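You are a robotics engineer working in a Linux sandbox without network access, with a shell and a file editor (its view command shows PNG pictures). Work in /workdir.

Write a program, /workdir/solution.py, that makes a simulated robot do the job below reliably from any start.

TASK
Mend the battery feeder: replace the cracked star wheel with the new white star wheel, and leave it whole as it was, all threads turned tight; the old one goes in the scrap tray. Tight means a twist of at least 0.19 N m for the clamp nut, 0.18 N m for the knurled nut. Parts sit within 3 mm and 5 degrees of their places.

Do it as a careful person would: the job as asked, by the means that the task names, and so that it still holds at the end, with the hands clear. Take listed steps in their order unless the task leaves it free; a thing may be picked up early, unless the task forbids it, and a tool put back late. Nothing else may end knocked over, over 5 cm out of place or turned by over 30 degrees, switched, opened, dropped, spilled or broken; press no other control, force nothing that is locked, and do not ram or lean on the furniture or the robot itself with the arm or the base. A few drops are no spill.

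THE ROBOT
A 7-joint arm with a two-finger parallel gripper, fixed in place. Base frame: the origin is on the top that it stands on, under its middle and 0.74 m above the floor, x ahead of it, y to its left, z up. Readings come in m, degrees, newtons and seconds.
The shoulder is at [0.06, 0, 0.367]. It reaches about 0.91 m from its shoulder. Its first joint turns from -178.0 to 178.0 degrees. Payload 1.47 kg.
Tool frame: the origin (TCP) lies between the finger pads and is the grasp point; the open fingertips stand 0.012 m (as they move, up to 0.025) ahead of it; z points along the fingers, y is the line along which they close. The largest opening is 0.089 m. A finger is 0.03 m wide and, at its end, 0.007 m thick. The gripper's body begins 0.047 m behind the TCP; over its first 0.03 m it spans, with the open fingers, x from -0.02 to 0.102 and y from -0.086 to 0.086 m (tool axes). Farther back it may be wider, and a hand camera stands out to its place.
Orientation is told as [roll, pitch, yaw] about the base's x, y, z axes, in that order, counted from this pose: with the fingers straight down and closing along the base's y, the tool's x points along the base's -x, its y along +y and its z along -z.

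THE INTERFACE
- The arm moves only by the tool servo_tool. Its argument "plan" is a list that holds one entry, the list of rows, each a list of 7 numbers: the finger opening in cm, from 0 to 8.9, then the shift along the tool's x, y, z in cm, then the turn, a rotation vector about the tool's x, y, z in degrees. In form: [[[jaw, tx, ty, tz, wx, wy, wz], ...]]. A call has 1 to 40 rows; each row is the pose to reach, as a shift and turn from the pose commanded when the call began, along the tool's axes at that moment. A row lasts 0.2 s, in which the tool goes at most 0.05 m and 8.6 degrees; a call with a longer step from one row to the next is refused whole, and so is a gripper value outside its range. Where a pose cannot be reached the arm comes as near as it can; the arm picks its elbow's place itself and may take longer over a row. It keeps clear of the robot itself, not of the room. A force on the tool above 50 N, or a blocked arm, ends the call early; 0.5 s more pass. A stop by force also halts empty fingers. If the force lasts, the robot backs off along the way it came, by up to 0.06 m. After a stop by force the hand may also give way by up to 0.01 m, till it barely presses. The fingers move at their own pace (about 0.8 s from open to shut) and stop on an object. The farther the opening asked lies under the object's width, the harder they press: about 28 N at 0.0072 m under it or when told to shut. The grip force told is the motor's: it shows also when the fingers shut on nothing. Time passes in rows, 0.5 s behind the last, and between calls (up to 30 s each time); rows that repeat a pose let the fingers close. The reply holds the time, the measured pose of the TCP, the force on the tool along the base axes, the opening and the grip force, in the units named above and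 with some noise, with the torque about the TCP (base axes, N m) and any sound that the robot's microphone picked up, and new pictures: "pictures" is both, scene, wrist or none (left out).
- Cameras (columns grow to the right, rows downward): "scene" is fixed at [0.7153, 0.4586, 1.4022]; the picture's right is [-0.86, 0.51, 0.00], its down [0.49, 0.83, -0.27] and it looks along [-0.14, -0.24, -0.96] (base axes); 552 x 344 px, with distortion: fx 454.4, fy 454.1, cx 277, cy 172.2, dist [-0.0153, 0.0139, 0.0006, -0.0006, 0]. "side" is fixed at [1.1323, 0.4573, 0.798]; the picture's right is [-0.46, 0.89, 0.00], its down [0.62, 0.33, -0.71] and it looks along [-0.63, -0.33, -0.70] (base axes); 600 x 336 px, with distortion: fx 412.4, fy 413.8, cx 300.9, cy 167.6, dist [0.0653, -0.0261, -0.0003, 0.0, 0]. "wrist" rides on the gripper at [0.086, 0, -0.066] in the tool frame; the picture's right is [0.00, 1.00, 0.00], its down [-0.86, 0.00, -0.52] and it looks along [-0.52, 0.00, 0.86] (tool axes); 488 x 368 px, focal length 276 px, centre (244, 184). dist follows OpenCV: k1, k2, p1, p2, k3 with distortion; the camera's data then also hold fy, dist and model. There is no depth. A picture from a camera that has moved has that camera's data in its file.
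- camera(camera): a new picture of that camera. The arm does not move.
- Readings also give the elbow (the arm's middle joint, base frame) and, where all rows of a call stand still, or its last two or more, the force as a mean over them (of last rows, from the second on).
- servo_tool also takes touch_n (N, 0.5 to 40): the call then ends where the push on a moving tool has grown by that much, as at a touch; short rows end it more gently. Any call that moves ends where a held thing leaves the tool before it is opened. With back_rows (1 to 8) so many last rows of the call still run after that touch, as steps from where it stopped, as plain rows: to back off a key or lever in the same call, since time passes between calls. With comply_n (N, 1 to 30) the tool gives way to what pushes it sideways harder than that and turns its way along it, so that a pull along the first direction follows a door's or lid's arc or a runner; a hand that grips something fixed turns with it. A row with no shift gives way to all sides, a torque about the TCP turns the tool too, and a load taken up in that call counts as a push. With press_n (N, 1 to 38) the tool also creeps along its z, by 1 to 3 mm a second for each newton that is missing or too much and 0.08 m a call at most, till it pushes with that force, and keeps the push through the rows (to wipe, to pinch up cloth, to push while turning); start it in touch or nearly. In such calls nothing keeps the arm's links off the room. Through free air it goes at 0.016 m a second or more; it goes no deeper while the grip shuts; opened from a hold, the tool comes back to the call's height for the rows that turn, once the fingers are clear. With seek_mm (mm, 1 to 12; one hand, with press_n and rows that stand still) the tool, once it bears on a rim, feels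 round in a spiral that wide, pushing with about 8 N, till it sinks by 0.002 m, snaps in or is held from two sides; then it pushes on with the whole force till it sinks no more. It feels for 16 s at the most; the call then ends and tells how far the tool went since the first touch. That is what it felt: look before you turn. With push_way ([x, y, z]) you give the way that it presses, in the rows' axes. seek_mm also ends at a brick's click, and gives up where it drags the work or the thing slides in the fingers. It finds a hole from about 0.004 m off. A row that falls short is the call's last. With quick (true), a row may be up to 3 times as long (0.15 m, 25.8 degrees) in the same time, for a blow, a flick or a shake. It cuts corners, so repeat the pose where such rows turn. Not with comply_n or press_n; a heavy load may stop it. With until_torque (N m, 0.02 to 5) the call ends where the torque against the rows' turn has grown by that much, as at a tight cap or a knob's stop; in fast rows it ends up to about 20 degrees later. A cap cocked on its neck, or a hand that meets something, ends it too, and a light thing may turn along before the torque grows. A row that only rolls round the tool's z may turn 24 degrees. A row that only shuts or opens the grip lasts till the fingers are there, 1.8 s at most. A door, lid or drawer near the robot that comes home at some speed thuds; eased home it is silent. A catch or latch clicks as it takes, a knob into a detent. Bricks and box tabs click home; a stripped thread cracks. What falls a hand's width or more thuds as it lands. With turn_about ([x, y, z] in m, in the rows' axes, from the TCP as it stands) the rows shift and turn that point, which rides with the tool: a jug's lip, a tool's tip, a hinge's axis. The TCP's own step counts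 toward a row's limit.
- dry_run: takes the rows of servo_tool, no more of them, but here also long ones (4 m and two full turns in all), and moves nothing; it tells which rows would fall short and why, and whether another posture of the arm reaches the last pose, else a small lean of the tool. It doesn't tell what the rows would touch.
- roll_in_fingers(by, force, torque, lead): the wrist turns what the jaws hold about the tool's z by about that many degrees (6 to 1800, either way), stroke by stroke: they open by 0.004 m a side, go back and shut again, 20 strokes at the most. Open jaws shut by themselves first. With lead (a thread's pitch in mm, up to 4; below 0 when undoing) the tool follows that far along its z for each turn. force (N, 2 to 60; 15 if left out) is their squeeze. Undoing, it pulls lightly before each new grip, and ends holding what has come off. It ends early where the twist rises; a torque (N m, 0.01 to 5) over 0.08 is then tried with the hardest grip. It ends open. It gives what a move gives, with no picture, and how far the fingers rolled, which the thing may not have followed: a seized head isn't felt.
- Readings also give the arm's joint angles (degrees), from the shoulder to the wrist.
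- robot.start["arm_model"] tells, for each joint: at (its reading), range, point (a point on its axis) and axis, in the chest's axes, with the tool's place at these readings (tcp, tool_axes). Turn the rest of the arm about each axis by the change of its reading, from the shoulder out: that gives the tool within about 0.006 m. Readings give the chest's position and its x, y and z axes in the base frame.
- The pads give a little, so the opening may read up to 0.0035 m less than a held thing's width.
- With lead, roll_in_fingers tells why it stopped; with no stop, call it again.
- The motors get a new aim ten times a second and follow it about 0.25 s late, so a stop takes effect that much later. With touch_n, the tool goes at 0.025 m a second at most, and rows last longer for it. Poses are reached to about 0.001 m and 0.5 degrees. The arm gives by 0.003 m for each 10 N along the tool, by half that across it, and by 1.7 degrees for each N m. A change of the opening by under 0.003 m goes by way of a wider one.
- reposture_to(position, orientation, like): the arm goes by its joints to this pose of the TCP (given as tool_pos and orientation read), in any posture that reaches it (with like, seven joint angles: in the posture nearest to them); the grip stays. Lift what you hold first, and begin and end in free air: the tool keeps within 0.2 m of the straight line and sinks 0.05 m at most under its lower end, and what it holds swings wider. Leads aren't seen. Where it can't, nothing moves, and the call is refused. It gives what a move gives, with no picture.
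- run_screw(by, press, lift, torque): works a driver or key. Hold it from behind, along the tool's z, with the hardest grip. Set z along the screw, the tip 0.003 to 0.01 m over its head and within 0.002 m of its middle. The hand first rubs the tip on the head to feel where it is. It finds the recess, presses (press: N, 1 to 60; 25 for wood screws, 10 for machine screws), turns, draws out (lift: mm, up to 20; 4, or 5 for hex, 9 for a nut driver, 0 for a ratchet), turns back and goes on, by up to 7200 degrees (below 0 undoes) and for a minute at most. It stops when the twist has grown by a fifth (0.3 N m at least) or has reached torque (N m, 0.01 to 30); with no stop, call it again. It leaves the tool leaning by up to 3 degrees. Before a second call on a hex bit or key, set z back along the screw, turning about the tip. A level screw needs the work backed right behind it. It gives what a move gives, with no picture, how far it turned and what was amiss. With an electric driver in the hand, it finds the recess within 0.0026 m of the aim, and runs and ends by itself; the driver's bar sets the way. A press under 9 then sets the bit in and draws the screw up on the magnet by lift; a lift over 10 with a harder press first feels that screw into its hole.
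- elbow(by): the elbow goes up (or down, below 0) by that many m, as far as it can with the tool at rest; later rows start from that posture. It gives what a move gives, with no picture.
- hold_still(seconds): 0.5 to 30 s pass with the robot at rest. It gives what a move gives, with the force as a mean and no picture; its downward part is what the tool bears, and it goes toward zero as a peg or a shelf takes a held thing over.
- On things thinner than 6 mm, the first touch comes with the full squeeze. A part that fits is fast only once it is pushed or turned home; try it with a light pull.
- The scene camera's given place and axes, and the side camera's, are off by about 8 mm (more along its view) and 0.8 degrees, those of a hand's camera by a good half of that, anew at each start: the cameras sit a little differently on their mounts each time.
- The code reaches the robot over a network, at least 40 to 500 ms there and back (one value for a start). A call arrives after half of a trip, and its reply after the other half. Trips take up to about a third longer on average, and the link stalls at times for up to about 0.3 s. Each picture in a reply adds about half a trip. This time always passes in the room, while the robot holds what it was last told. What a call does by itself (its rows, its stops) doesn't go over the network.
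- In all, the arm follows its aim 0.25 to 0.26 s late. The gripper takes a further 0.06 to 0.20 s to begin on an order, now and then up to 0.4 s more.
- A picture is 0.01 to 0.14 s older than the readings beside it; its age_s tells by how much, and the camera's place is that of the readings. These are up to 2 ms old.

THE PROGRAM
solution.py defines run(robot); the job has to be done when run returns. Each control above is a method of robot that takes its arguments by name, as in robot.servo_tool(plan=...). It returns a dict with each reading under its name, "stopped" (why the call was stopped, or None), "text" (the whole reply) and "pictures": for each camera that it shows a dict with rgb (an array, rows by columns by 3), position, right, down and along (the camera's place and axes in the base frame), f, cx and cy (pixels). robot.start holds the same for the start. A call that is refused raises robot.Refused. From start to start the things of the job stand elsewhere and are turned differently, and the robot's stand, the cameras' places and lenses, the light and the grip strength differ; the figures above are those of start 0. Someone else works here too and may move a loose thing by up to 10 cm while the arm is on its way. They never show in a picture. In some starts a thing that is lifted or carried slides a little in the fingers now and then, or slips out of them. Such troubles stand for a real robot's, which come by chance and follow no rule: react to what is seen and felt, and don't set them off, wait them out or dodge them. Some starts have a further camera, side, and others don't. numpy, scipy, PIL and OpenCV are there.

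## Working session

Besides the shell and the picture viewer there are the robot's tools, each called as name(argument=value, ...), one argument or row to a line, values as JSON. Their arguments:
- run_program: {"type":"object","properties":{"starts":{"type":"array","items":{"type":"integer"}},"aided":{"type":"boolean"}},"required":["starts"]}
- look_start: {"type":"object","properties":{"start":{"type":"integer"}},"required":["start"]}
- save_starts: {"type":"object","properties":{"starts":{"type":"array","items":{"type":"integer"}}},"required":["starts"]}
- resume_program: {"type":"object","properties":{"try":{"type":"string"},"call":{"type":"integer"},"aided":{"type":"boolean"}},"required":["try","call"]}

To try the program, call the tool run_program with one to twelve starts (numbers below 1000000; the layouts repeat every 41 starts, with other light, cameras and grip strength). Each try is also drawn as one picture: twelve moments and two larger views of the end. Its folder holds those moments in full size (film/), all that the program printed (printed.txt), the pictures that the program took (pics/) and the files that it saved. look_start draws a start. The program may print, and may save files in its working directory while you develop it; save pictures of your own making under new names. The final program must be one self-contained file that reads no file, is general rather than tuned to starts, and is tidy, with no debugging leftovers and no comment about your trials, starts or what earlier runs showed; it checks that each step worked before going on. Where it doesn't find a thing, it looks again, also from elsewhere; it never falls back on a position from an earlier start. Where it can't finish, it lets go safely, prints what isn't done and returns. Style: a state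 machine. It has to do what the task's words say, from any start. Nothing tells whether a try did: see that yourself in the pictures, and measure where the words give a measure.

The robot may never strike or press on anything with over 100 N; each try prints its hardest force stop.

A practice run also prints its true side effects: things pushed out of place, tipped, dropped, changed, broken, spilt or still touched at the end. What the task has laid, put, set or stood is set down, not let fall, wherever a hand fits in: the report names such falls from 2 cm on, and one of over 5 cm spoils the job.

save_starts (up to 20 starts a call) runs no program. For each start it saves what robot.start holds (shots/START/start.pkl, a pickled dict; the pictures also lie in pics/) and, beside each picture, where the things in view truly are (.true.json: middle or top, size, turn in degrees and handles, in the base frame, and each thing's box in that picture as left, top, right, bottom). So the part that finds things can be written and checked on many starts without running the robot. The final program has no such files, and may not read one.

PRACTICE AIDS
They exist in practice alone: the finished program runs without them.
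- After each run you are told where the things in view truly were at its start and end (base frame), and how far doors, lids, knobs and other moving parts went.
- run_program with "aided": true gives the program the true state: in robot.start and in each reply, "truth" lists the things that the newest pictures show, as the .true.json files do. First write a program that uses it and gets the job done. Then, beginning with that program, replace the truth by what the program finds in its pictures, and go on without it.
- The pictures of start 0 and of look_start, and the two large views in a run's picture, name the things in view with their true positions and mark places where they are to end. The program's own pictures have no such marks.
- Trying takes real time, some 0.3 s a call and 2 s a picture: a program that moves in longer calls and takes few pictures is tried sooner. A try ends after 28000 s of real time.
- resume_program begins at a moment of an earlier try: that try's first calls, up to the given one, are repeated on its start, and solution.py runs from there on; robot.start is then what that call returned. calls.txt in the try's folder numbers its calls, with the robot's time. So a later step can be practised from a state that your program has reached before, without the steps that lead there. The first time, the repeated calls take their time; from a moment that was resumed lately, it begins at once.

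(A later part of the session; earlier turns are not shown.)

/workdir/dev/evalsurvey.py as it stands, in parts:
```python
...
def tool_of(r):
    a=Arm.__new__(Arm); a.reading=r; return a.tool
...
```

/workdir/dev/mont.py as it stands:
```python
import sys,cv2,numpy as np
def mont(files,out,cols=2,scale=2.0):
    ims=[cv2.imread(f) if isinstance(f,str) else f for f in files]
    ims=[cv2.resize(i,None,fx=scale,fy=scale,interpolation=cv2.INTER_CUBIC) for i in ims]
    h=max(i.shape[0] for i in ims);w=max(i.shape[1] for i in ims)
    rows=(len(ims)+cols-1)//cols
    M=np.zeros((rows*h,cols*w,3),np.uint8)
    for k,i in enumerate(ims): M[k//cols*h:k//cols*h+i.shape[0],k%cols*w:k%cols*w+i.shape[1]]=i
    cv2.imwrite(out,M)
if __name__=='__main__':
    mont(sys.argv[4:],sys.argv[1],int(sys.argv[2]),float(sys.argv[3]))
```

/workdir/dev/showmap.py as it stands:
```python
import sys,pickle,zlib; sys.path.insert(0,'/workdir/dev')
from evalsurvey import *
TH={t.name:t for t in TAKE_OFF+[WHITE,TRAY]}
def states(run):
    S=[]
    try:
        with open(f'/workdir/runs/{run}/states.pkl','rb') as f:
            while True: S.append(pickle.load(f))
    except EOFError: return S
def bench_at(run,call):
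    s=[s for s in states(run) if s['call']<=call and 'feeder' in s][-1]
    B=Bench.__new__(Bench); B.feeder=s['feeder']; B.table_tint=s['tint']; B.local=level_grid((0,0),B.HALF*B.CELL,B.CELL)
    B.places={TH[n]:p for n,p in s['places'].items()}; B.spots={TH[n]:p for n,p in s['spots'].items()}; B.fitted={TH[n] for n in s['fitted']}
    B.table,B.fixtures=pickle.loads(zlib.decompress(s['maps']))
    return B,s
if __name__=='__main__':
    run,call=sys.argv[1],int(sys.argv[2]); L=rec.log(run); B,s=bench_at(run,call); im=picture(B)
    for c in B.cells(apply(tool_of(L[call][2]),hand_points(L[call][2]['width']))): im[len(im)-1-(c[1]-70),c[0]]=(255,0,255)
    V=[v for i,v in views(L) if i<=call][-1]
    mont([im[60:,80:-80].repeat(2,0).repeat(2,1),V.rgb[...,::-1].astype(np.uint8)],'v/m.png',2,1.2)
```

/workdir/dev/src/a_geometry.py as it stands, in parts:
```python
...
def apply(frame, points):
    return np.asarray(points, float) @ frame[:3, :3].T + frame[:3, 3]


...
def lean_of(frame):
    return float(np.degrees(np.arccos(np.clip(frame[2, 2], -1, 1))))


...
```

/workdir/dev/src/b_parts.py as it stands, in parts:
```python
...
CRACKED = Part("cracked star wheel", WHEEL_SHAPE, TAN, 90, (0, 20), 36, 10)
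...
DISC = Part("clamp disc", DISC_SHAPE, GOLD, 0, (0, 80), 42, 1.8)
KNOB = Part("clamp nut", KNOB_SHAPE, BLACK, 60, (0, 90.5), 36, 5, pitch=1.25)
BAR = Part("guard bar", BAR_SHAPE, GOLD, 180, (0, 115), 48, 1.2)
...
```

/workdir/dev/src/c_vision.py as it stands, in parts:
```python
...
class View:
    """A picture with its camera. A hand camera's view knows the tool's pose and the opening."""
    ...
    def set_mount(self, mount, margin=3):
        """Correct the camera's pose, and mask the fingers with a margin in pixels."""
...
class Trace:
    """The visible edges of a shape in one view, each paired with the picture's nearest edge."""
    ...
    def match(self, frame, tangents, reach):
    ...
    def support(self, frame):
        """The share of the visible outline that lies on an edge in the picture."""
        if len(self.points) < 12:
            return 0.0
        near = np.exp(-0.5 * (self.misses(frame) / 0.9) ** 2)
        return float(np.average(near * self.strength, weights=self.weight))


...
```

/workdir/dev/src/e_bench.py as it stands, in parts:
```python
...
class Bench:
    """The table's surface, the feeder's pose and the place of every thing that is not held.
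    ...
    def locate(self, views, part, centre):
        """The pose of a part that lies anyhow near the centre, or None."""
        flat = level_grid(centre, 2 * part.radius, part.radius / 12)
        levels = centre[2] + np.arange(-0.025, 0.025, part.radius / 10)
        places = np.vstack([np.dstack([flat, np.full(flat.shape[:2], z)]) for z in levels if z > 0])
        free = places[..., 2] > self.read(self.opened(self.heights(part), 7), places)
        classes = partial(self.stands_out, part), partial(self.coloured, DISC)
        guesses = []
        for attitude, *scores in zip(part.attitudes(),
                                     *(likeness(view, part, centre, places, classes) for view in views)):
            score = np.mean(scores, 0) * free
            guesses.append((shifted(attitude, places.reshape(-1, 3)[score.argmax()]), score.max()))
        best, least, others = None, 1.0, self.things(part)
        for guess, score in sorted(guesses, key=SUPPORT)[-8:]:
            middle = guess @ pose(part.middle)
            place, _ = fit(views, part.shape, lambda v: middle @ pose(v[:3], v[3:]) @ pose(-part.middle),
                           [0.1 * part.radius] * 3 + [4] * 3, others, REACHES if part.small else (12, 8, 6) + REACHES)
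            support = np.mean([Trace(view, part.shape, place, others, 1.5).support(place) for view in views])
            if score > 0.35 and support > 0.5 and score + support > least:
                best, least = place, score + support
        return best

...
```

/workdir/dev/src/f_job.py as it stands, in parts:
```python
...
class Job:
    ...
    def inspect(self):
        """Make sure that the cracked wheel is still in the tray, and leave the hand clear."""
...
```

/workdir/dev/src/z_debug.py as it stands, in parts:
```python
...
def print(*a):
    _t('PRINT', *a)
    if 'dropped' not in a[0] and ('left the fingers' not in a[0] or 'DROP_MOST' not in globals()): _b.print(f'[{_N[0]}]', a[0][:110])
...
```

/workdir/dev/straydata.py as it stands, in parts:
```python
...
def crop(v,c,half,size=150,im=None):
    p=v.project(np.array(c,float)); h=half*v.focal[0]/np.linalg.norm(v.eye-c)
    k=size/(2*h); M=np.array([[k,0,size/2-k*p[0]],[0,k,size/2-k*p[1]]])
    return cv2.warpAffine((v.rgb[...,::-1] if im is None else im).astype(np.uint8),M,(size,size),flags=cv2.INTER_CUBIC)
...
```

run_program(
  starts=[0,1,3,5],
  aided=true,
)

```text
start 0: the program ran to its end; ended at 592 s after 229 calls; force stops 0; side effects: none; picture: runs/022_start0/film.png
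truly, at the start (base frame, m): star wheel middle [0.256, 0.161, 0.011], turned 179.0 degrees; star wheel middle [0.5, 0.13, 0.069], turned 180.0 degrees; clamp disc middle [0.5, 0.13, 0.085], turned 180.0 degrees; guard bar middle [0.5, 0.13, 0.12], turned 180.0 degrees; knurled nut middle [0.602, 0.13, 0.134], turned -180.0 degrees; knurled nut middle [0.398, 0.13, 0.134], turned 180.0 degrees; cracked star wheel middle [0.5, 0.13, 0.031], turned 180.0 degrees; scrap tray top [0.79, 0.05, 0.004], turned -180.0 degrees
truly, at the end (base frame, m): star wheel middle [0.256, 0.161, 0.011], turned 179.0 degrees; star wheel middle [0.5, 0.13, 0.069], turned 180.0 degrees; clamp disc middle [0.5, 0.13, 0.085], turned 180.0 degrees; guard bar middle [0.5, 0.13, 0.12], turned 180.0 degrees; knurled nut middle [0.953, 0.218, 0.01], turned 175.0 degrees; knurled nut middle [0.336, 0.068, 0.01], turned 15.0 degrees; cracked star wheel middle [0.5, 0.13, 0.031], turned 180.0 degrees; scrap tray top [0.79, 0.05, 0.004], turned -180.0 degrees; leaflet middle [0.504, -0.194, 0.133], turned 168.0 degrees
solution.py:617: RuntimeWarning: divide by zero encountered in divide
  kernel[around, 2] = -0.5 / around.sum()

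start 1: the program ran to its end; ended at 3007 s after 1316 calls; force stops 0; side effects: none; picture: runs/022_start1/film.png
truly, at the start (base frame, m): star wheel middle [0.369, 0.071, 0.011], turned 177.0 degrees; star wheel middle [0.55, 0.23, 0.069], turned 180.0 degrees; clamp disc middle [0.55, 0.23, 0.085], turned 180.0 degrees; guard bar middle [0.55, 0.23, 0.12], turned 180.0 degrees; clamp nut middle [0.55, 0.23, 0.102], turned 180.0 degrees; knurled nut middle [0.652, 0.23, 0.134], turned 180.0 degrees; knurled nut middle [0.448, 0.23, 0.134], turned 180.0 degrees; cracked star wheel middle [0.55, 0.23, 0.031], turned 180.0 degrees; scrap tray top [0.84, 0.15, 0.004], turned 180.0 degrees; leaflet middle [0.656, -0.123, 0.133], turned -178.0 degrees
truly, at the end (base frame, m): star wheel middle [0.369, 0.071, 0.011], turned 177.0 degrees; star wheel middle [0.55, 0.23, 0.069], turned 180.0 degrees; clamp disc middle [0.55, 0.23, 0.085], turned 180.0 degrees; guard bar middle [0.55, 0.23, 0.12], turned 180.0 degrees; clamp nut middle [0.55, 0.23, 0.102], turned 180.0 degrees; knurled nut middle [0.6, 0.176, 0.024], turned 41.0 degrees; knurled nut middle [0.377, 0.363, 0.01], turned -11.0 degrees; cracked star wheel middle [0.55, 0.23, 0.031], turned 180.0 degrees; scrap tray top [0.84, 0.15, 0.004], turned 180.0 degrees; leaflet middle [0.656, -0.123, 0.133], turned -178.0 degrees; scrap tray middle [0.84, 0.15, 0.018], turned 180.0 degrees
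[186] Trouble: the hand has no room to grip the left knurled nut.
solution.py:617: RuntimeWarning: divide by zero encountered in divide
  kernel[around, 2] = -0.5 / around.sum()
[260] Trouble: the hand has no room to grip the left knurled nut.
[340] Trouble: the hand has no room to grip the left knurled nut.
[426] Trouble: the hand has no room to grip the left knurled nut.
[507] Trouble: the hand has no room to grip the left knurled nut.
[580] Trouble: the hand has no room to grip the left knurled nut.
[648] Trouble: the hand has no room to grip the left knurled nut.
[732] Trouble: the hand has no room to grip the left knurled nut.
[794] Trouble: the hand has no room to grip the left knurled nut.
[868] Trouble: the hand has no room to grip the left knurled nut.
[928] Trouble: the hand has no room to grip the left knurled nut.
[1013] Trouble: the hand has no room to grip the left knurled nut.
[1076] Trouble: the hand has no room to grip the left knurled nut.
[1158] Trouble: the hand has no room to grip the left knurled nut.
[1229] Trouble: the hand has no room to grip the left knurled nut.
[1311] Trouble: the hand has no room to grip the left knurled nut.
[1316] Not done: the cracked star wheel is not in the scrap tray; the white star wheel is not in place; the left knur

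start 3: the program ran to its end; ended at 1041 s after 482 calls; force stops 0; side effects: none; picture: runs/022_start3/film.png
truly, at the start (base frame, m): star wheel middle [0.246, -0.054, 0.011], turned -72.0 degrees; star wheel middle [0.516, -0.191, 0.069], turned 135.0 degrees; clamp disc middle [0.516, -0.191, 0.085], turned 135.0 degrees; guard bar middle [0.516, -0.191, 0.12], turned 135.0 degrees; knurled nut middle [0.588, -0.263, 0.134], turned 135.0 degrees; knurled nut middle [0.444, -0.119, 0.134], turned 135.0 degrees; cracked star wheel middle [0.516, -0.191, 0.031], turned 135.0 degrees; scrap tray top [0.665, -0.452, 0.004], turned 135.0 degrees; leaflet middle [0.308, -0.45, 0.133], turned 131.0 degrees
truly, at the end (base frame, m): star wheel middle [0.246, -0.054, 0.011], turned -72.0 degrees; star wheel middle [0.516, -0.191, 0.069], turned 135.0 degrees; clamp disc middle [0.516, -0.191, 0.085], turned 135.0 degrees; guard bar middle [0.516, -0.191, 0.12], turned 135.0 degrees; knurled nut middle [0.588, -0.263, 0.134], turned 135.0 degrees; knurled nut middle [0.346, -0.087, 0.012], turned -84.0 degrees; cracked star wheel middle [0.516, -0.191, 0.031], turned 135.0 degrees; scrap tray top [0.665, -0.452, 0.004], turned 135.0 degrees; scrap tray middle [0.665, -0.452, 0.018], turned 135.0 degrees
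[248] Trouble: the hand has no room to grip the right knurled nut.
[292] Trouble: the hand has no room to grip the right knurled nut.
[319] Trouble: the hand has no room to grip the right knurled nut.

start 5: the program ran to its end; ended at 1401 s after 574 calls; force stops 0; side effects: none; picture: runs/022_start5/film.png
truly, at the start (base frame, m): star wheel middle [0.618, -0.546, 0.011], turned -12.0 degrees; star wheel middle [0.332, -0.446, 0.069], turned -45.0 degrees; clamp disc middle [0.332, -0.446, 0.085], turned -45.0 degrees; guard bar middle [0.332, -0.446, 0.12], turned -45.0 degrees; knurled nut middle [0.26, -0.373, 0.134], turned -45.0 degrees; knurled nut middle [0.404, -0.518, 0.134], turned -45.0 degrees; cracked star wheel middle [0.332, -0.446, 0.031], turned -45.0 degrees; scrap tray top [0.184, -0.184, 0.004], turned -45.0 degrees
truly, at the end (base frame, m): star wheel middle [0.618, -0.546, 0.011], turned -12.0 degrees; star wheel middle [0.332, -0.446, 0.069], turned -45.0 degrees; clamp disc middle [0.332, -0.446, 0.085], turned -45.0 degrees; guard bar middle [0.332, -0.446, 0.12], turned -45.0 degrees; knurled nut middle [0.26, -0.373, 0.134], turned -45.0 degrees; knurled nut middle [0.494, -0.541, 0.01], turned -56.0 degrees; cracked star wheel middle [0.332, -0.446, 0.031], turned -45.0 degrees; scrap tray top [0.184, -0.184, 0.004], turned -45.0 degrees; leaflet middle [0.486, -0.161, 0.133], turned -41.0 degrees
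[574] Not done: the cracked star wheel is not in the scrap tray; the white star wheel is not in place; the right knu
```

```bash
cd /workdir && for s in 0 3 5; do echo == $s; cut -c1-190 runs/022_start$s/trace.txt | grep -v '  held\|  feeder_in\|  feel_down\|resists_pull' | head -70; done
```

```text
== 0
[0 0s] SURVEY  None
[17 33s]   spot scrap tray [789.7, 49.8, 0.0] y0.0 l0.0 sup 0.94
[17 33s]   spot white star wheel None sup 0.27
[17 33s]   spot white star wheel [255.8, 161.2, 0.0] y-0.8 l0.0 sup 0.91
[17 33s] UNSCREW right knurled nut table
[19 52s]   seated right knurled nut [-0.5, 0.1, -0.6] y0.3 l0.0 sup 0.91
[47 131s] PUT_DOWN right knurled nut table
[51 141s] DROPPED right knurled nut at [177.1, 73.2, 182.5] y-78.4 l179.6
[51 141s] PRINT dropped right knurled nut
[51 141s] PRINT Trouble: the right knurled nut has left the fingers.
[51 141s] RECOVER right knurled nut table
[53 145s] SEARCH right knurled nut table
[64 164s]   locate right knurled nut near [332.0, 65.0, 9.0] [336.3, 68.0, 0.5] y-4.8 l1.8 feeder frame [163.5, 62.8, 0.5] y175.3 l1.8 sup 0.92
[64 164s]   TRUTH [([0.336, 0.068, 0.01], 0)]
[64 164s] UNSCREW left knurled nut table
[67 181s]   seated left knurled nut [-0.2, -0.2, -0.7] y0.1 l0.0 sup 0.88
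[95 261s] PUT_DOWN left knurled nut table
[99 267s]   sound: ['heard: thud']
[100 271s] DROPPED left knurled nut at [-137.0, -70.6, 181.8] y4.2 l179.7
[100 271s] PRINT dropped left knurled nut
[100 271s] PRINT Trouble: the left knurled nut has left the fingers.
[100 271s] RECOVER left knurled nut table
[102 275s] SEARCH left knurled nut table
[110 289s]   locate left knurled nut near [572.0, 182.0, 22.0] None feeder frame None sup 0.46
[116 307s]   locate left knurled nut near [545.0, 191.0, 22.0] None feeder frame None sup 0.68
[125 331s]   locate left knurled nut near [776.0, 136.0, 13.0] None feeder frame None sup 0.96
[131 346s]   locate left knurled nut near [806.0, 136.0, 13.0] None feeder frame None sup 0.79
[141 373s]   locate left knurled nut near [637.0, 201.0, 25.0] None feeder frame None sup 0.34
[151 401s]   locate left knurled nut near [965.0, 217.0, 9.0] None feeder frame None sup 0.72
[157 417s]   locate left knurled nut near [608.0, 338.0, 9.0] None feeder frame None sup 0.15
[183 482s]   locate left knurled nut near [329.0, -58.0, 9.0] None feeder frame None sup 0.25
[192 504s]   locate left knurled nut near [257.0, -109.0, 9.0] None feeder frame None sup 0.02
[203 528s]   locate left knurled nut near [275.0, -88.0, 9.0] None feeder frame None sup 0.89
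[225 580s]   locate left knurled nut near [199.0, -223.0, 9.0] None feeder frame None sup 0.01
[229 591s]   locate left knurled nut near [184.0, -247.0, 9.0] None feeder frame None sup 0.01
== 3
[0 0s] SURVEY  None
[18 27s]   spot scrap tray [665.8, -453.5, 0.0] y135.2 l0.0 sup 0.83
[18 27s]   spot white star wheel None sup 0.01
[18 27s]   spot white star wheel [245.6, -52.8, 0.0] y18.1 l0.0 sup 0.79
[18 27s] UNSCREW right knurled nut table
[21 42s]   seated right knurled nut [-0.1, -0.2, 0.2] y-0.2 l0.0 sup 0.89
[49 115s] PUT_DOWN right knurled nut table
[52 119s]   sound: ['heard: thud']
[53 122s] DROPPED right knurled nut at [156.6, 43.2, 183.4] y-18.8 l180.0
[53 122s] PRINT dropped right knurled nut
[53 122s] PRINT Trouble: the right knurled nut has left the fingers.
[53 122s] RECOVER right knurled nut table
[55 125s] SEARCH right knurled nut table
[67 141s]   locate right knurled nut near [347.0, -89.0, 9.0] None feeder frame None sup 0.65
[75 163s]   locate right knurled nut near [578.0, 37.0, 9.0] None feeder frame None sup 0.13
[86 189s]   locate right knurled nut near [256.0, -240.0, 9.0] None feeder frame None sup 0.33
[95 210s]   locate right knurled nut near [474.0, -89.0, 22.0] None feeder frame None sup 0.35
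[102 228s]   locate right knurled nut near [499.0, -101.0, 22.0] None feeder frame None sup 0.80
[111 249s]   locate right knurled nut near [375.0, -110.0, 25.0] None feeder frame None sup 0.66
[119 269s]   locate right knurled nut near [451.0, -163.0, 22.0] None feeder frame None sup 0.20
[135 300s]   locate right knurled nut near [25.0, -289.0, 9.0] None feeder frame None sup 0.01
[145 323s]   locate right knurled nut near [427.0, -174.0, 22.0] None feeder frame None sup 0.66
[151 340s]   locate right knurled nut near [523.0, -260.0, 22.0] None feeder frame None sup 0.81
[162 365s]   locate right knurled nut near [411.0, -216.0, 9.0] None feeder frame None sup 0.27
[170 384s]   locate right knurled nut near [752.0, -133.0, 9.0] None feeder frame None sup 0.16
[180 407s]   locate right knurled nut near [488.0, -504.0, 9.0] None feeder frame None sup 0.49
[194 436s]   locate right knurled nut near [152.0, -238.0, 9.0] None feeder frame None sup 0.02
[205 458s]   locate right knurled nut near [837.0, -217.0, 9.0] None feeder frame None sup 0.06
[211 474s]   locate right knurled nut near [816.0, -196.0, 9.0] None feeder frame None sup 0.47
[225 498s]   locate right knurled nut near [716.0, -381.0, 13.0] None feeder frame None sup 0.88
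[237 522s]   locate right knurled nut near [746.0, -411.0, 13.0] None feeder frame None sup 0.84
[248 545s]   locate right knurled nut near [409.0, -413.0, 9.0] [432.3, -430.0, 12.4] y-31.6 l76.4 feeder frame [-109.4, 229.3, 12.4] y-166.7 l76.4 sup 0.81
[248 545s]   TRUTH []
[248 545s] RETRIEVE right knurled nut table
[248 545s] PRINT Trouble: the hand has no room to grip the right knurled nut.
[248 545s] RECOVER right knurled nut table
[250 556s] SEARCH right knurled nut table
[261 572s]   locate right knurled nut near [477.0, -498.0, 9.0] None feeder frame None sup 0.78
[273 598s]   locate right knurled nut near [262.0, -250.0, 9.0] None feeder frame None sup 0.88
[283 622s]   locate right knurled nut near [553.0, -205.0, 134.0] None feeder frame None sup 0.30
[292 646s]   locate right knurled nut near [432.0, -430.0, 25.0] [450.3, -448.9, 16.1] y-31.4 l76.1 feeder frame [-135.5, 230.0, 16.1] y-166.5 l76.1 sup 0.86
[292 646s]   TRUTH []
[292 646s] RETRIEVE right knurled nut table
[292 646s] PRINT Trouble: the hand has no room to grip the right knurled nut.
[292 646s] RECOVER right knurled nut table
[294 657s] SEARCH right knurled nut table
[309 678s]   locate right knurled nut near [483.0, -500.0, 9.0] None feeder frame None sup 0.50
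[319 700s]   locate right knurled nut near [326.0, -318.0, 9.0] [305.4, -333.6, 22.5] y-38.5 l78.9 feeder frame [48.5, 250.6, 22.5] y-173.6 l78.9 sup 0.89
[319 700s]   TRUTH []
[319 700s] RETRIEVE right knurled nut table
[319 700s] PRINT Trouble: the hand has no room to grip the right knurled nut.
[319 700s] RECOVER right knurled nut table
[321 710s] SEARCH right knurled nut table
[331 724s]   locate right knurled nut near [260.0, -248.0, 9.0] None feeder frame None sup 0.31
[346 754s]   locate right knurled nut near [150.0, -236.0, 9.0] None feeder frame None sup 0.01
[354 772s]   locate right knurled nut near [122.0, -238.0, 9.0] None feeder frame None sup 0.01
[370 809s]   locate right knurled nut near [481.0, -498.0, 9.0] None feeder frame None sup 0.51
[382 834s]   locate right knurled nut near [305.0, -334.0, 25.0] None feeder frame None sup 0.74
[397 863s]   locate right knurled nut near [340.0, -87.0, 9.0] None feeder frame None sup 0.66
[410 888s]   locate right knurled nut near [25.0, -289.0, 9.0] None feeder frame None sup 0.01
[424 916s]   locate right knurled nut near [405.0, -413.0, 9.0] None feeder frame None sup 0.80
[451 969s]   locate right knurled nut near [449.0, -161.0, 22.0] None feeder frame None sup 0.22
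[461 989s]   locate right knurled nut near [553.0, -286.0, 22.0] None feeder frame None sup 0.37
[467 1006s]   locate right knurled nut near [574.0, -303.0, 22.0] None feeder frame None sup 0.35
[476 1026s]   locate right knurled nut near [786.0, -171.0, 9.0] None feeder frame None sup 0.17
[482 1041s]   locate right knurled nut near [765.0, -154.0, 9.0] None feeder frame None sup 0.31
== 5
[0 0s] SURVEY  None
[17 34s]   spot scrap tray None sup 0.86
[17 34s]   spot scrap tray [183.8, -182.5, 0.0] y135.1 l0.0 sup 0.81
[17 34s]   spot white star wheel [619.6, -545.8, 0.0] y78.4 l0.0 sup 0.79
[17 34s] UNSCREW right knurled nut table
[20 48s]   seated right knurled nut [-0.0, 0.1, 0.3] y-0.1 l0.0 sup 0.51
[48 131s] PUT_DOWN right knurled nut table
[52 139s]   sound: ['heard: thud']
[53 142s] DROPPED right knurled nut at [128.1, 11.7, 179.9] y141.9 l179.4
[53 142s] PRINT dropped right knurled nut
[53 142s] PRINT Trouble: the right knurled nut has left the fingers.
[53 142s] RECOVER right knurled nut table
[55 146s] SEARCH right knurled nut table
[63 161s]   locate right knurled nut near [421.0, -463.0, 22.0] None feeder frame None sup 0.53
[69 180s]   locate right knurled nut near [409.0, -437.0, 22.0] None feeder frame None sup 0.41
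[77 205s]   locate right knurled nut near [409.0, -352.0, 9.0] [412.3, -353.7, 18.7] y-174.1 l177.9 feeder frame [-8.5, 121.6, 18.7] y-129.1 l177.9 sup 0.88
[77 205s]   TRUTH [([0.412, -0.354, 0.01], 180)]
[77 205s] RETRIEVE right knurled nut table
[77 205s]   plan_turn [418.0, -354.2, 30.0] y175.5 l135.0
[86 232s] LAY_DOWN right knurled nut table
[92 246s] SEARCH right knurled nut table
[102 267s]   locate right knurled nut near [481.0, -412.0, 9.0] None feeder frame None sup 0.02
[112 294s]   locate right knurled nut near [481.0, -505.0, 9.0] [481.0, -506.8, 18.9] y-6.6 l175.0 feeder frame [148.3, 61.8, 18.9] y38.4 l175.0 sup 0.91
[112 294s]   TRUTH [([0.481, -0.506, 0.01], 180)]
[112 294s] RETRIEVE right knurled nut table
[112 294s]   plan_turn [483.9, -508.4, 27.9] y-42.4 l180.0
[122 321s] LAY_DOWN right knurled nut table
[129 337s] SEARCH right knurled nut table
[139 357s]   locate right knurled nut near [487.0, -414.0, 9.0] None feeder frame None sup 0.02
[150 386s]   locate right knurled nut near [494.0, -535.0, 9.0] [490.8, -534.3, 19.0] y176.9 l178.7 feeder frame [174.8, 49.3, 19.0] y-138.1 l178.7 sup 0.91
[150 386s]   TRUTH [([0.491, -0.534, 0.01], 180)]
[150 386s] RETRIEVE right knurled nut table
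[150 386s]   plan_turn [494.1, -528.8, 30.3] y-120.1 l135.0
[159 410s] LAY_DOWN right knurled nut table
[165 424s] SEARCH right knurled nut table
[176 447s]   locate right knurled nut near [481.0, -514.0, 9.0] [479.3, -510.3, 19.0] y179.0 l177.9 feeder frame [149.7, 58.2, 19.0] y-136.0 l177.9 sup 0.90
[176 447s]   TRUTH [([0.479, -0.51, 0.01], 180)]
[176 447s] RETRIEVE right knurled nut table
[176 447s]   plan_turn [482.4, -512.9, 27.9] y-46.4 l180.0
[185 470s] LAY_DOWN right knurled nut table
[191 485s] SEARCH right knurled nut table
[201 504s]   locate right knurled nut near [494.0, -412.0, 9.0] None feeder frame None sup 0.02
[212 532s]   locate right knurled nut near [489.0, -530.0, 9.0] [489.2, -529.9, 19.1] y-179.3 l179.2 feeder frame [170.5, 51.3, 19.1] y-134.4 l179.2 sup 0.90
[212 532s]   TRUTH [([0.489, -0.53, 0.01], 180)]
[212 532s] RETRIEVE right knurled nut table
[212 532s]   plan_turn [492.9, -524.8, 30.4] y-126.6 l135.0
[221 556s] LAY_DOWN right knurled nut table
[227 570s] SEARCH right knurled nut table
[239 595s]   locate right knurled nut near [491.0, -511.0, 9.0] [486.2, -511.1, 18.9] y-172.3 l179.0 feeder frame [155.1, 62.4, 18.9] y-127.3 l179.0 sup 0.83
[239 595s]   TRUTH [([0.486, -0.511, 0.01], 180)]
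[239 595s] RETRIEVE right knurled nut table
[239 595s]   plan_turn [486.2, -510.9, 27.8] y-34.7 l180.0
[245 613s] LAY_DOWN right knurled nut table
[252 630s] SEARCH right knurled nut table
[262 649s]   locate right knurled nut near [485.0, -412.0, 9.0] None feeder frame None sup 0.02
[273 676s]   locate right knurled nut near [487.0, -541.0, 9.0] [487.3, -541.9, 18.8] y176.5 l178.7 feeder frame [177.6, 41.4, 18.8] y-138.5 l178.7 sup 0.92
[273 676s]   TRUTH [([0.487, -0.542, 0.01], 180)]
[273 676s] RETRIEVE right knurled nut table
[273 676s]   plan_turn [491.2, -536.8, 30.1] y-126.9 l135.0
[282 700s] LAY_DOWN right knurled nut table
[288 714s] SEARCH right knurled nut table
[298 735s]   locate right knurled nut near [477.0, -416.0, 9.0] None feeder frame None sup 0.02
[309 763s]   locate right knurled nut near [487.0, -516.0, 9.0] [483.8, -512.3, 19.1] y-177.8 l178.5 feeder frame [154.2, 59.9, 19.1] y-132.8 l178.5 sup 0.90
[309 763s]   TRUTH [([0.484, -0.512, 0.01], 180)]
[309 763s] RETRIEVE right knurled nut table
[309 763s]   plan_turn [483.7, -512.0, 28.0] y-43.8 l180.0
[318 786s] LAY_DOWN right knurled nut table
[325 802s] SEARCH right knurled nut table
[335 821s]   locate right knurled nut near [485.0, -412.0, 9.0] None feeder frame None sup 0.02
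[346 850s]   locate right knurled nut near [498.0, -539.0, 9.0] [493.2, -533.8, 19.1] y-174.7 l178.6 feeder frame [176.1, 51.4, 19.1] y-129.7 l178.6 sup 0.89
```

```bash
cd /workdir && cut -c1-190 runs/022_start1/trace.txt | grep -v '  held\|  feeder_in\|  feel_down\|resists_pull' | head -50
```

```text
[0 0s] SURVEY  None
[18 31s]   spot scrap tray [841.3, 148.0, 0.0] y0.0 l0.0 sup 0.92
[18 31s]   spot white star wheel None sup 0.19
[18 31s]   spot white star wheel [369.5, 70.2, 0.0] y86.4 l0.0 sup 0.87
[18 31s] UNSCREW right knurled nut table
[21 50s]   seated right knurled nut [-0.2, -0.2, -0.8] y0.1 l0.0 sup 0.92
[49 128s] PUT_DOWN right knurled nut table
[54 135s]   sound: ['heard: thud']
[55 139s] DROPPED right knurled nut at [127.9, -53.1, 181.1] y-6.7 l179.0
[55 139s] PRINT dropped right knurled nut
[55 139s] PRINT Trouble: the right knurled nut has left the fingers.
[55 139s] RECOVER right knurled nut table
[57 142s] SEARCH right knurled nut table
[67 158s]   locate right knurled nut near [455.0, 434.0, 9.0] None feeder frame None sup 0.17
[73 177s]   locate right knurled nut near [485.0, 434.0, 9.0] None feeder frame None sup 0.13
[84 202s]   locate right knurled nut near [416.0, 263.0, 9.0] [426.2, 274.0, 14.2] y-0.3 l2.1 feeder frame [124.6, -44.2, 14.2] y179.8 l2.1 sup 0.92
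[84 202s]   TRUTH [([0.426, 0.275, 0.024], 0)]
[84 202s] RETRIEVE right knurled nut table
[94 225s] PUT_DOWN right knurled nut table
[103 240s]   spot right knurled nut [376.9, 362.9, 0.0] y8.3 l0.0 sup 0.91
[103 240s] UNSCREW left knurled nut table
[106 248s]   seated left knurled nut [-0.4, -0.4, -0.5] y-0.1 l0.0 sup 0.89
[133 327s] PUT_DOWN left knurled nut table
[137 334s]   sound: ['heard: thud']
[138 337s] DROPPED left knurled nut at [-106.5, 56.8, 178.6] y-8.2 l179.3
[138 337s] PRINT dropped left knurled nut
[138 337s] PRINT Trouble: the left knurled nut has left the fingers.
[138 337s] RECOVER left knurled nut table
[140 341s] SEARCH left knurled nut table
[148 354s]   locate left knurled nut near [626.0, 178.0, 22.0] None feeder frame None sup 0.82
[154 372s]   locate left knurled nut near [599.0, 184.0, 22.0] None feeder frame None sup 0.90
[162 392s]   locate left knurled nut near [629.0, 280.0, 22.0] None feeder frame None sup 0.36
[168 406s]   locate left knurled nut near [602.0, 286.0, 22.0] None feeder frame None sup 0.81
[178 432s]   locate left knurled nut near [811.0, -20.0, 9.0] None feeder frame None sup 0.88
[186 454s]   locate left knurled nut near [784.0, -23.0, 9.0] [757.4, -16.6, 7.1] y-5.2 l76.2 feeder frame [-207.4, 245.5, 7.1] y174.9 l76.2 sup 0.88
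[186 454s]   TRUTH []
[186 454s] RETRIEVE left knurled nut table
[186 454s] PRINT Trouble: the hand has no room to grip the left knurled nut.
[186 454s] RECOVER left knurled nut table
[188 465s] SEARCH left knurled nut table
[201 486s]   locate left knurled nut near [916.0, -105.0, 9.0] None feeder frame None sup 0.51
[209 506s]   locate left knurled nut near [928.0, -132.0, 9.0] None feeder frame None sup 0.91
[225 540s]   locate left knurled nut near [925.0, -72.0, 9.0] None feeder frame None sup 0.61
[234 563s]   locate left knurled nut near [952.0, -81.0, 9.0] None feeder frame None sup 0.65
[249 599s]   locate left knurled nut near [847.0, -23.0, 9.0] None feeder frame None sup 0.39
[260 624s]   locate left knurled nut near [757.0, -17.0, 25.0] [750.4, -24.3, 26.3] y-3.7 l98.4 feeder frame [-200.4, 253.3, 26.3] y176.4 l98.4 sup 0.92
[260 624s]   TRUTH []
[260 624s] RETRIEVE left knurled nut table
[260 624s] PRINT Trouble: the hand has no room to grip the left knurled nut.
[260 624s] RECOVER left knurled nut table
```

```bash
cd /workdir && ls runs/022_start1/pics | head -40 | tr '\n' ' '; echo; ls runs/022_start3/pics | head -30 | tr '\n' ' '; cat dev/straydata.py dev/evalstray.py
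```

```text
000_scene.json 000_scene.png 000_side.json 000_side.png 000_wrist.json 000_wrist.png 003_wrist.json 003_wrist.png 006_wrist.json 006_wrist.png 008_wrist.json 008_wrist.png 011_wrist.json 011_wrist.png 015_wrist.json 015_wrist.png 017_wrist.json 017_wrist.png 020_wrist.json 020_wrist.png 022_wrist.json 022_wrist.png 028_wrist.json 028_wrist.png 080_wrist.json 080_wrist.png 083_wrist.json 083_wrist.png 086_wrist.json 086_wrist.png 088_wrist.json 088_wrist.png 091_wrist.json 091_wrist.png 093_wrist.json 093_wrist.png 095_wrist.json 095_wrist.png 098_wrist.json 098_wrist.png 
000_scene.json 000_scene.png 000_side.json 000_side.png 000_wrist.json 000_wrist.png 003_wrist.json 003_wrist.png 006_wrist.json 006_wrist.png 008_wrist.json 008_wrist.png 011_wrist.json 011_wrist.png 014_wrist.json 014_wrist.png 017_wrist.json 017_wrist.png 019_wrist.json 019_wrist.png 022_wrist.json 022_wrist.png 026_wrist.json 026_wrist.png 074_wrist.json 074_wrist.png 077_wrist.json 077_wrist.png 081_wrist.json 081_wrist.png import sys,pickle,glob,os; sys.path.insert(0,'/workdir/dev')
from showmap import *
def samples(prefixes=('021',)):
    out=[]
    for pre in prefixes:
      for run in rec.runs(pre):
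        f=f'/workdir/runs/{run}/samples.pkl'
        if not os.path.exists(f): continue
        L=rec.log(run); fh=open(f,'rb')
        while True:
            try: s=pickle.load(fh)
            except EOFError: break
            B,st=bench_at(run,s['far'][0]); part=TH[s['part']]; B.places.pop(part,None)
            def view(i):
                r=L[i][2]; v=View(r['pictures']['wrist'],tool_of(r),r['width']); v.set_mount(st['mount']); return v
            s.update(run=run,bench=B,part=part,farv=[view(i) for i in s['far']],closev=[view(i) for i in s['close']])
            out.append(s)
    return out
def crop(v,c,half,size=150,im=None):
    p=v.project(np.array(c,float)); h=half*v.focal[0]/np.linalg.norm(v.eye-c)
    k=size/(2*h); M=np.array([[k,0,size/2-k*p[0]],[0,k,size/2-k*p[1]]])
    return cv2.warpAffine((v.rgb[...,::-1] if im is None else im).astype(np.uint8),M,(size,size),flags=cv2.INTER_CUBIC)
if __name__=='__main__':
    S=samples(); ims=[]
    for s in S:
        if s['part'].radius>0.03: continue
        for v in s['closev'][:3:2]:
            ims.append(crop(v,s['truth']['centre'],0.036,120)); cv2.putText(ims[-1],f"{s['truth']['tilt']}",(2,12),0,.45,(0,255,0))
            m=v.rgb[...,::-1].copy(); m[s['bench'].coloured(s['part'],v.smooth)]=(0,255,0); m[s['bench'].coloured(DISC,v.smooth)]=(255,0,255)
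            ims.append(crop(v,s['truth']['centre'],0.036,120,m))
    print(len(S),len(ims)); mont(ims,'v/m.png',12,1.0)
import sys,time; sys.path.insert(0,'/workdir/dev')
from straydata import *
cv2.setNumThreads(1)
S=[s for s in samples(sys.argv[2:] or ('021',)) if s['truth']['centre'][2]<0.125]; ims=[]; k=int(sys.argv[1])
for i,s in enumerate(S):
    if i%2!=k: continue
    B,part,t=s['bench'],s['part'],s['truth']; t0=time.time()
    c=np.r_[s['centre'],t['centre'][2]+np.random.default_rng(i).normal(0,0.005)]
    P,*sc=B.locate(s['closev'],part,c)
    print(i,s['run'][4:],part.name[:12],'tilt',t['tilt'],'lean',round(lean_of(P)),'err',np.round((apply(P,part.middle)-t['centre'])*1000).tolist(),np.round(sc,2).tolist(),round(time.time()-t0,1))
    for v in s['closev']:
        im=cv2.resize(v.rgb[...,::-1].astype(np.uint8),None,fx=3,fy=3)
        for so in part.shape:
            for z in (so.foot,so.top):
                cv2.polylines(im,[np.round((v.project(apply(P,np.c_[so.outline,np.full(len(so.outline),z)]))*3+1)*16).astype(np.int32)],True,(0,255,0) if z==so.top else (255,0,255),1,cv2.LINE_AA,4)
        h=max(0.03,1.2*part.radius); p=v.project(np.array(t['centre']))*3; hh=3*h*v.focal[0]/np.linalg.norm(v.eye-t['centre']); kk=120/(2*hh)
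        ims.append(cv2.warpAffine(cv2.GaussianBlur(im,(0,0),max(0.1,0.3/kk)),np.array([[kk,0,60-kk*p[0]],[0,kk,60-kk*p[1]]]),(120,120))); cv2.putText(ims[-1],str(i),(2,12),0,.45,(0,255,255))
mont(ims,f'v/m{k}.png',12,1.0)
```

```bash
cd /workdir && cat dev/showmap.py | head -40 && cat > dev/locdata.py <<'EOF'
# every locate call of some runs, with the truth
import sys,re,os; sys.path.insert(0,'/workdir/dev')
from straydata import *
def calls(runs,most=40):
    out=[]
    for run in runs:
        L=rec.log(run); prev=0; n=0
        for l in open(f'/workdir/runs/{run}/trace.txt'):
            m=re.match(r'\[(\d+) \d+s\]   locate (.*) near (\[.*?\]) (.*)',l)
            if not m: continue
            N=int(m[1]); part=TH[m[2]]; c=np.array(eval(m[3]))/1000
            idx=[i for i in range(max(prev+1,N-14),N+1) if 'wrist' in L[i][2]['pictures'] and L[i][0]=='servo_tool'][-3:]; prev=N
            B,st=bench_at(run,N-1)
            def view(i):
                r=L[i][2]; v=View(r['pictures']['wrist'],tool_of(r),r['width']); v.set_mount(st['mount']); return v
            name={'spacer':'spacer ring'}.get(part.name, part.name if part in (CRACKED,DISC,KNOB,BAR) else ' '.join(part.name.split()[1:]))
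            T=[t for i in idx for t in L[i][2].get('truth',[]) if t['name']==name and 'centre' in t and np.linalg.norm(np.array(t['centre'])-c)<0.045]
            same=[p for q,p in B.places.items() if q.shape is part.shape and q is not part]
            T=[t for t in T if all(np.linalg.norm(apply(p,(0,0,0.01))-t['centre'])>0.012 for p in same)]
            out.append(dict(run=run,N=N,part=part,c=c,bench=B,views=[view(i) for i in idx],truth=T[0] if T else None,was=m[4][:40]))
            n+=1
            if n>=most: break
    return out
if __name__=='__main__':
    S=calls([sys.argv[1]]); ims=[]
    for s in S:
        if s['N'] in map(int,sys.argv[2:]):
            print(s['N'],s['truth'],s['was'])
            ims+=[crop(v,s['c'],0.06,260) for v in s['views']]
    mont(ims,'v/m.png',6,1.0)
EOF
python3 dev/locdata.py 022_start1 148 154 186 260 && cp v/m.png v/a.png && python3 dev/locdata.py 022_start3 67 248 319 397 && python3 dev/mont.py v/m.png 1 1 v/a.png v/m.png
```

```text
import sys,pickle,zlib; sys.path.insert(0,'/workdir/dev')
from evalsurvey import *
TH={t.name:t for t in TAKE_OFF+[WHITE,TRAY]}
def states(run):
    S=[]
    try:
        with open(f'/workdir/runs/{run}/states.pkl','rb') as f:
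            while True: S.append(pickle.load(f))
    except EOFError: return S
def bench_at(run,call):
    s=[s for s in states(run) if s['call']<=call and 'feeder' in s][-1]
    B=Bench.__new__(Bench); B.feeder=s['feeder']; B.table_tint=s['tint']; B.local=level_grid((0,0),B.HALF*B.CELL,B.CELL)
    B.places={TH[n]:p for n,p in s['places'].items()}; B.spots={TH[n]:p for n,p in s['spots'].items()}; B.fitted={TH[n] for n in s['fitted']}
    B.table,B.fixtures=pickle.loads(zlib.decompress(s['maps']))
    return B,s
if __name__=='__main__':
    run,call=sys.argv[1],int(sys.argv[2]); L=rec.log(run); B,s=bench_at(run,call); im=picture(B)
    for c in B.cells(apply(tool_of(L[call][2]),hand_points(L[call][2]['width']))): im[len(im)-1-(c[1]-70),c[0]]=(255,0,255)
    V=[v for i,v in views(L) if i<=call][-1]
    mont([im[60:,80:-80].repeat(2,0).repeat(2,1),V.rgb[...,::-1].astype(np.uint8)],'v/m.png',2,1.2)
148 {'name': 'knurled nut', 'centre': [0.6, 0.176, 0.024], 'size': [0.028, 0.028, 0.019], 'yaw': 41.0, 'tilt': 0, 'foot_top_z': [0.014, 0.033]} None feeder frame None sup 0.82
154 {'name': 'knurled nut', 'centre': [0.6, 0.176, 0.024], 'size': [0.028, 0.028, 0.019], 'yaw': 41.0, 'tilt': 0, 'foot_top_z': [0.014, 0.033]} None feeder frame None sup 0.90
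186 None [757.4, -16.6, 7.1] y-5.2 l76.2 feeder f
260 None [750.4, -24.3, 26.3] y-3.7 l98.4 feeder 
67 {'name': 'knurled nut', 'centre': [0.346, -0.087, 0.012], 'size': [0.028, 0.028, 0.019], 'yaw': -84.0, 'tilt': 52, 'foot_top_z': [-0.005, 0.029]} None feeder frame None sup 0.65
248 None [432.3, -430.0, 12.4] y-31.6 l76.4 feede
319 None [305.4, -333.6, 22.5] y-38.5 l78.9 feede
397 {'name': 'knurled nut', 'centre': [0.346, -0.087, 0.012], 'size': [0.028, 0.028, 0.019], 'yaw': -84.0, 'tilt': 52, 'foot_top_z': [-0.005, 0.029]} None feeder frame None sup 0.66
```

View /workdir/v/m.png

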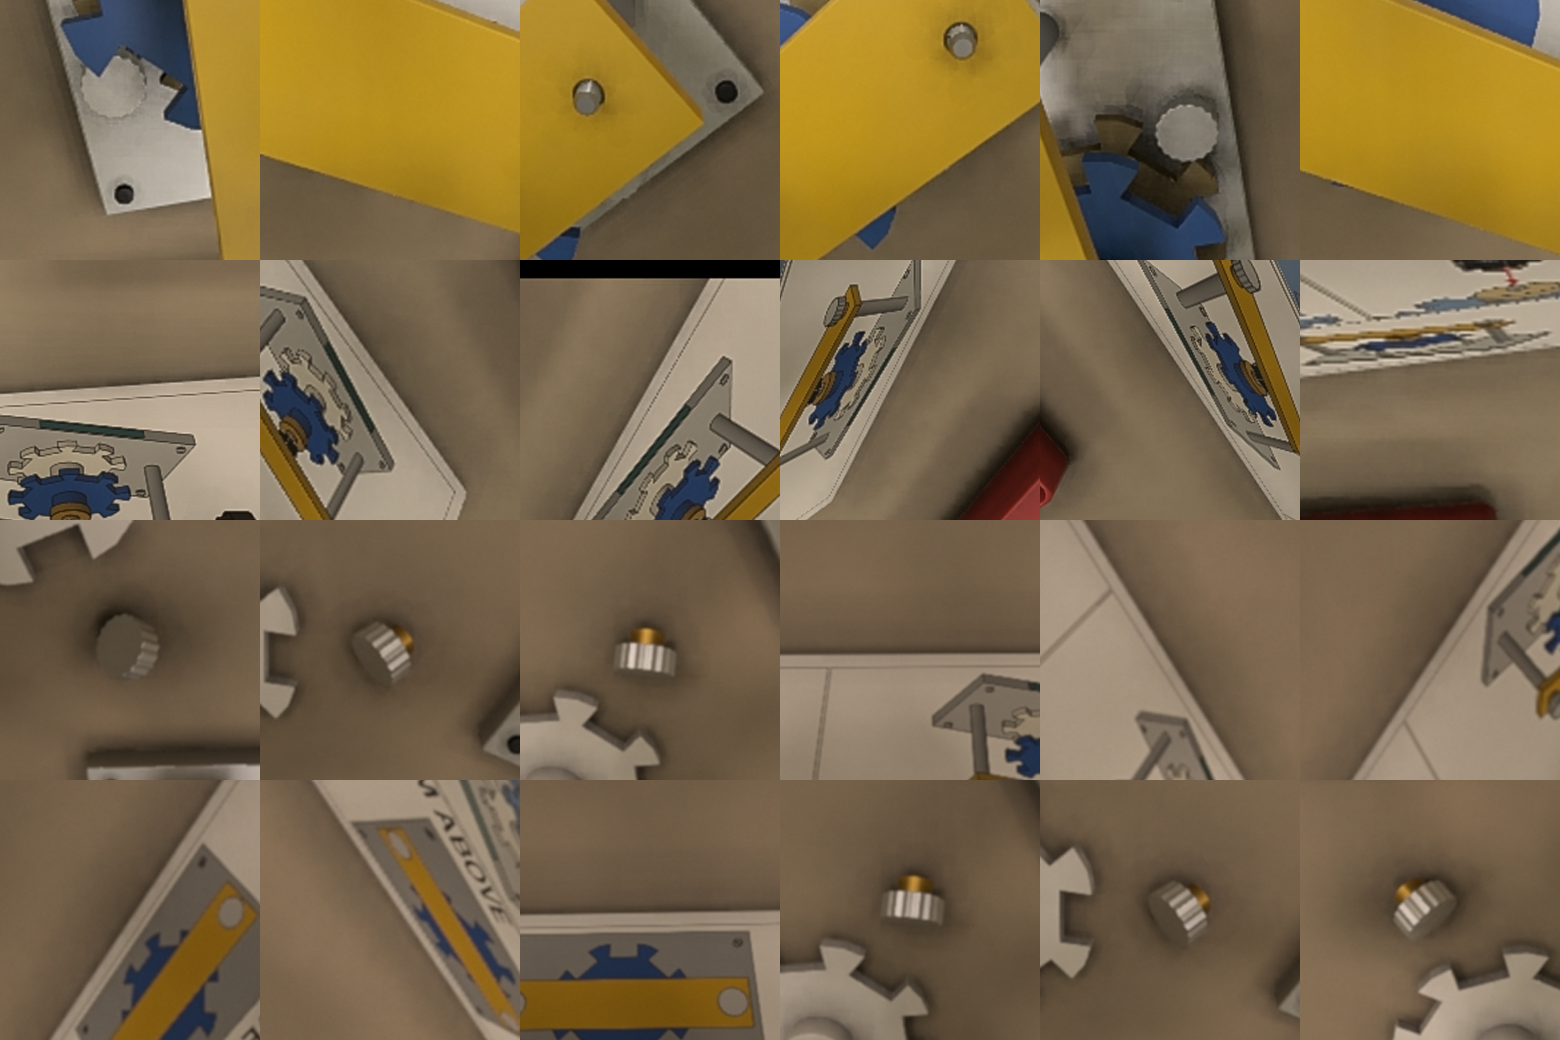

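```bash
cd /workdir && cat > dev/evalloc.py <<'EOF'
import sys,time; sys.path.insert(0,'/workdir/dev')
from locdata import *
cv2.setNumThreads(1)
import inspect,textwrap
src=textwrap.dedent(inspect.getsource(Bench.locate))
src=src.replace("        if score >","        ALL.append((score,support,place,[Trace(view, part.shape, place, others, 1.5).support(place) for view in views]))\n        if score >")
ALL=[]; exec(src,globals())
k=int(sys.argv[1]); S=calls(sys.argv[3:],int(sys.argv[2]))
for i,s in enumerate(S):
    if i%2!=k: continue
    ALL.clear(); t0=time.time(); P=locate(s['bench'],s['views'],s['part'],s['c']); t=s['truth']
    if not ALL: print(s['run'],s['N'],'nothing',t and t['tilt']); continue
    sc,su,Q,each=max(ALL,key=lambda a:a[0]+a[1])
    if t is None and sc+su<0.6: continue
    print(s['run'],s['N'],s['part'].name[:10],'ACC' if P is not None else '---',f'{sc:.2f} {su:.2f}',np.round(each,2).tolist(),'lean',round(lean_of(Q)),'' if t is None else f"TRUE {t['tilt']} err {np.round((apply(Q,s['part'].middle)-t['centre'])*1000).tolist()}",round(time.time()-t0,1))
EOF
(python3 dev/evalloc.py 0 30 022_start0 022_start1 022_start3 > /tmp/o0 2>&1 &  python3 dev/evalloc.py 1 30 022_start0 022_start1 022_start3 > /tmp/o1 2>&1; wait); cat /tmp/o0 /tmp/o1 | sort -k1,1 -k2,2n | grep -v Warn
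```

```text
  kernel[around, 2] = -0.5 / around.sum()
  kernel[around, 2] = -0.5 / around.sum()
022_start0 64 right knur ACC 0.84 0.88 [0.88, 0.91, 0.85] lean 2 TRUE 0 err [0.0, 0.0, -0.0] 7.9
022_start0 110 left knurl --- 0.30 0.44 [0.74, 0.27, 0.3] lean 89  8.9
022_start0 116 left knurl --- 0.33 0.57 [0.44, 0.75, 0.51] lean 80  8.5
022_start0 125 left knurl --- 0.36 0.59 [0.75, 0.89, 0.13] lean 76  8.2
022_start0 131 left knurl --- 0.42 0.45 [0.34, 0.69, 0.32] lean 108  9.1
022_start0 141 left knurl --- 0.36 0.29 [0.27, 0.31, 0.28] lean 33  8.4
022_start0 151 left knurl --- 0.29 0.39 [0.6, 0.0, 0.56] lean 43 TRUE 0 err [-3.0, -3.0, -1.0] 8.0
022_start0 183 left knurl --- 0.31 0.38 [0.16, 0.87, 0.12] lean 96  8.4
022_start1 84 right knur ACC 0.80 0.83 [0.92, 0.8, 0.78] lean 3 TRUE 0 err [1.0, -1.0, -1.0] 8.0
022_start1 148 left knurl --- 0.50 0.35 [0.86, 0.0, 0.18] lean 79 TRUE 0 err [1.0, -10.0, -1.0] 7.9
022_start1 154 left knurl --- 0.54 0.30 [0.01, 0.89, 0.0] lean 87 TRUE 0 err [-15.0, -11.0, 9.0] 8.6
022_start1 162 left knurl --- 0.33 0.28 [0.36, 0.23, 0.25] lean 32  9.4
022_start1 168 left knurl --- 0.33 0.49 [0.1, 0.64, 0.73] lean 73  5.3
022_start1 178 left knurl --- 0.43 0.50 [0.88, 0.29, 0.35] lean 74  8.4
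022_start1 186 left knurl ACC 0.60 0.65 [0.46, 0.88, 0.59] lean 76  6.7
022_start1 209 left knurl --- 0.35 0.59 [0.26, 0.91] lean 71  5.5
022_start1 225 left knurl --- 0.27 0.42 [0.6, 0.57, 0.11] lean 63  6.8
022_start1 234 left knurl --- 0.24 0.45 [0.65, 0.14, 0.55] lean 90  7.9
022_start1 249 left knurl --- 0.41 0.34 [0.42, 0.27, 0.33] lean 32  5.2
022_start1 260 left knurl ACC 0.69 0.76 [0.92, 0.75, 0.62] lean 98  8.5
022_start1 276 left knurl --- 0.35 0.36 [0.49, 0.49, 0.1] lean 74  7.3
022_start1 314 left knurl --- 0.28 0.51 [0.71, 0.6, 0.22] lean 83  5.6
022_start1 326 left knurl --- 0.30 0.44 [0.62, 0.52, 0.17] lean 76  6.1
022_start1 340 left knurl ACC 0.63 0.65 [0.54, 0.87, 0.53] lean 77  5.8
022_start1 380 left knurl --- 0.28 0.48 [0.64, 0.64, 0.17] lean 48  8.4
022_start1 389 left knurl --- 0.23 0.42 [0.49, 0.12, 0.65] lean 105  5.7
022_start1 400 left knurl --- 0.44 0.34 [0.64, 0.37, 0.0] lean 32  5.5
022_start1 415 left knurl --- 0.45 0.25 [0.22, 0.16, 0.36] lean 32  5.6
022_start1 426 left knurl ACC 0.66 0.80 [0.91, 0.87, 0.63] lean 98  5.9
022_start1 442 left knurl --- 0.32 0.39 [0.5, 0.5, 0.16] lean 80  6.1
022_start1 453 left knurl --- 0.38 0.35 [0.44, 0.12, 0.48] lean 47  5.1
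022_start1 466 left knurl --- 0.32 0.34 [0.48, 0.53, 0.0] lean 28  5.4
022_start3 67 right knur --- 0.83 0.45 [0.45, 0.27, 0.64] lean 59 TRUE 52 err [1.0, -1.0, -3.0] 6.2
022_start3 86 right knur --- 0.34 0.27 [0.27, 0.31, 0.23] lean 47  5.0
022_start3 102 right knur --- 0.29 0.38 [0.17, 0.8, 0.17] lean 84  5.7
022_start3 111 right knur --- 0.56 0.46 [0.57, 0.23, 0.57] lean 62 TRUE 52 err [6.0, -6.0, 5.0] 5.4
022_start3 145 right knur --- 0.36 0.49 [0.37, 0.68, 0.41] lean 77  6.0
022_start3 151 right knur --- 0.39 0.39 [0.81, 0.05, 0.3] lean 89  5.2
022_start3 180 right knur --- 0.43 0.35 [0.26, 0.41, 0.39] lean 59  5.2
022_start3 225 right knur --- 0.44 0.45 [0.9, 0.13, 0.31] lean 107  6.3
022_start3 237 right knur --- 0.40 0.52 [0.48, 0.75, 0.32] lean 82  5.0
022_start3 248 right knur ACC 0.35 0.66 [0.36, 0.81, 0.81] lean 76  5.1
022_start3 261 right knur --- 0.37 0.46 [0.56, 0.52, 0.3] lean 63  5.3
022_start3 273 right knur --- 0.29 0.48 [0.88, 0.14, 0.42] lean 105  5.6
022_start3 283 right knur --- 0.58 0.28 [0.05, 0.66, 0.13] lean 105  7.2
022_start3 292 right knur ACC 0.67 0.69 [0.41, 0.81, 0.85] lean 76  7.3
022_start3 309 right knur --- 0.48 0.44 [0.41, 0.46, 0.44] lean 61  5.9
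022_start3 319 right knur --- 0.59 0.44 [0.3, 0.79, 0.24] lean 79  5.5
022_start3 370 right knur --- 0.48 0.43 [0.4, 0.37, 0.53] lean 62  5.9
022_start3 382 right knur --- 0.50 0.49 [0.75, 0.31, 0.4] lean 95  5.3
```

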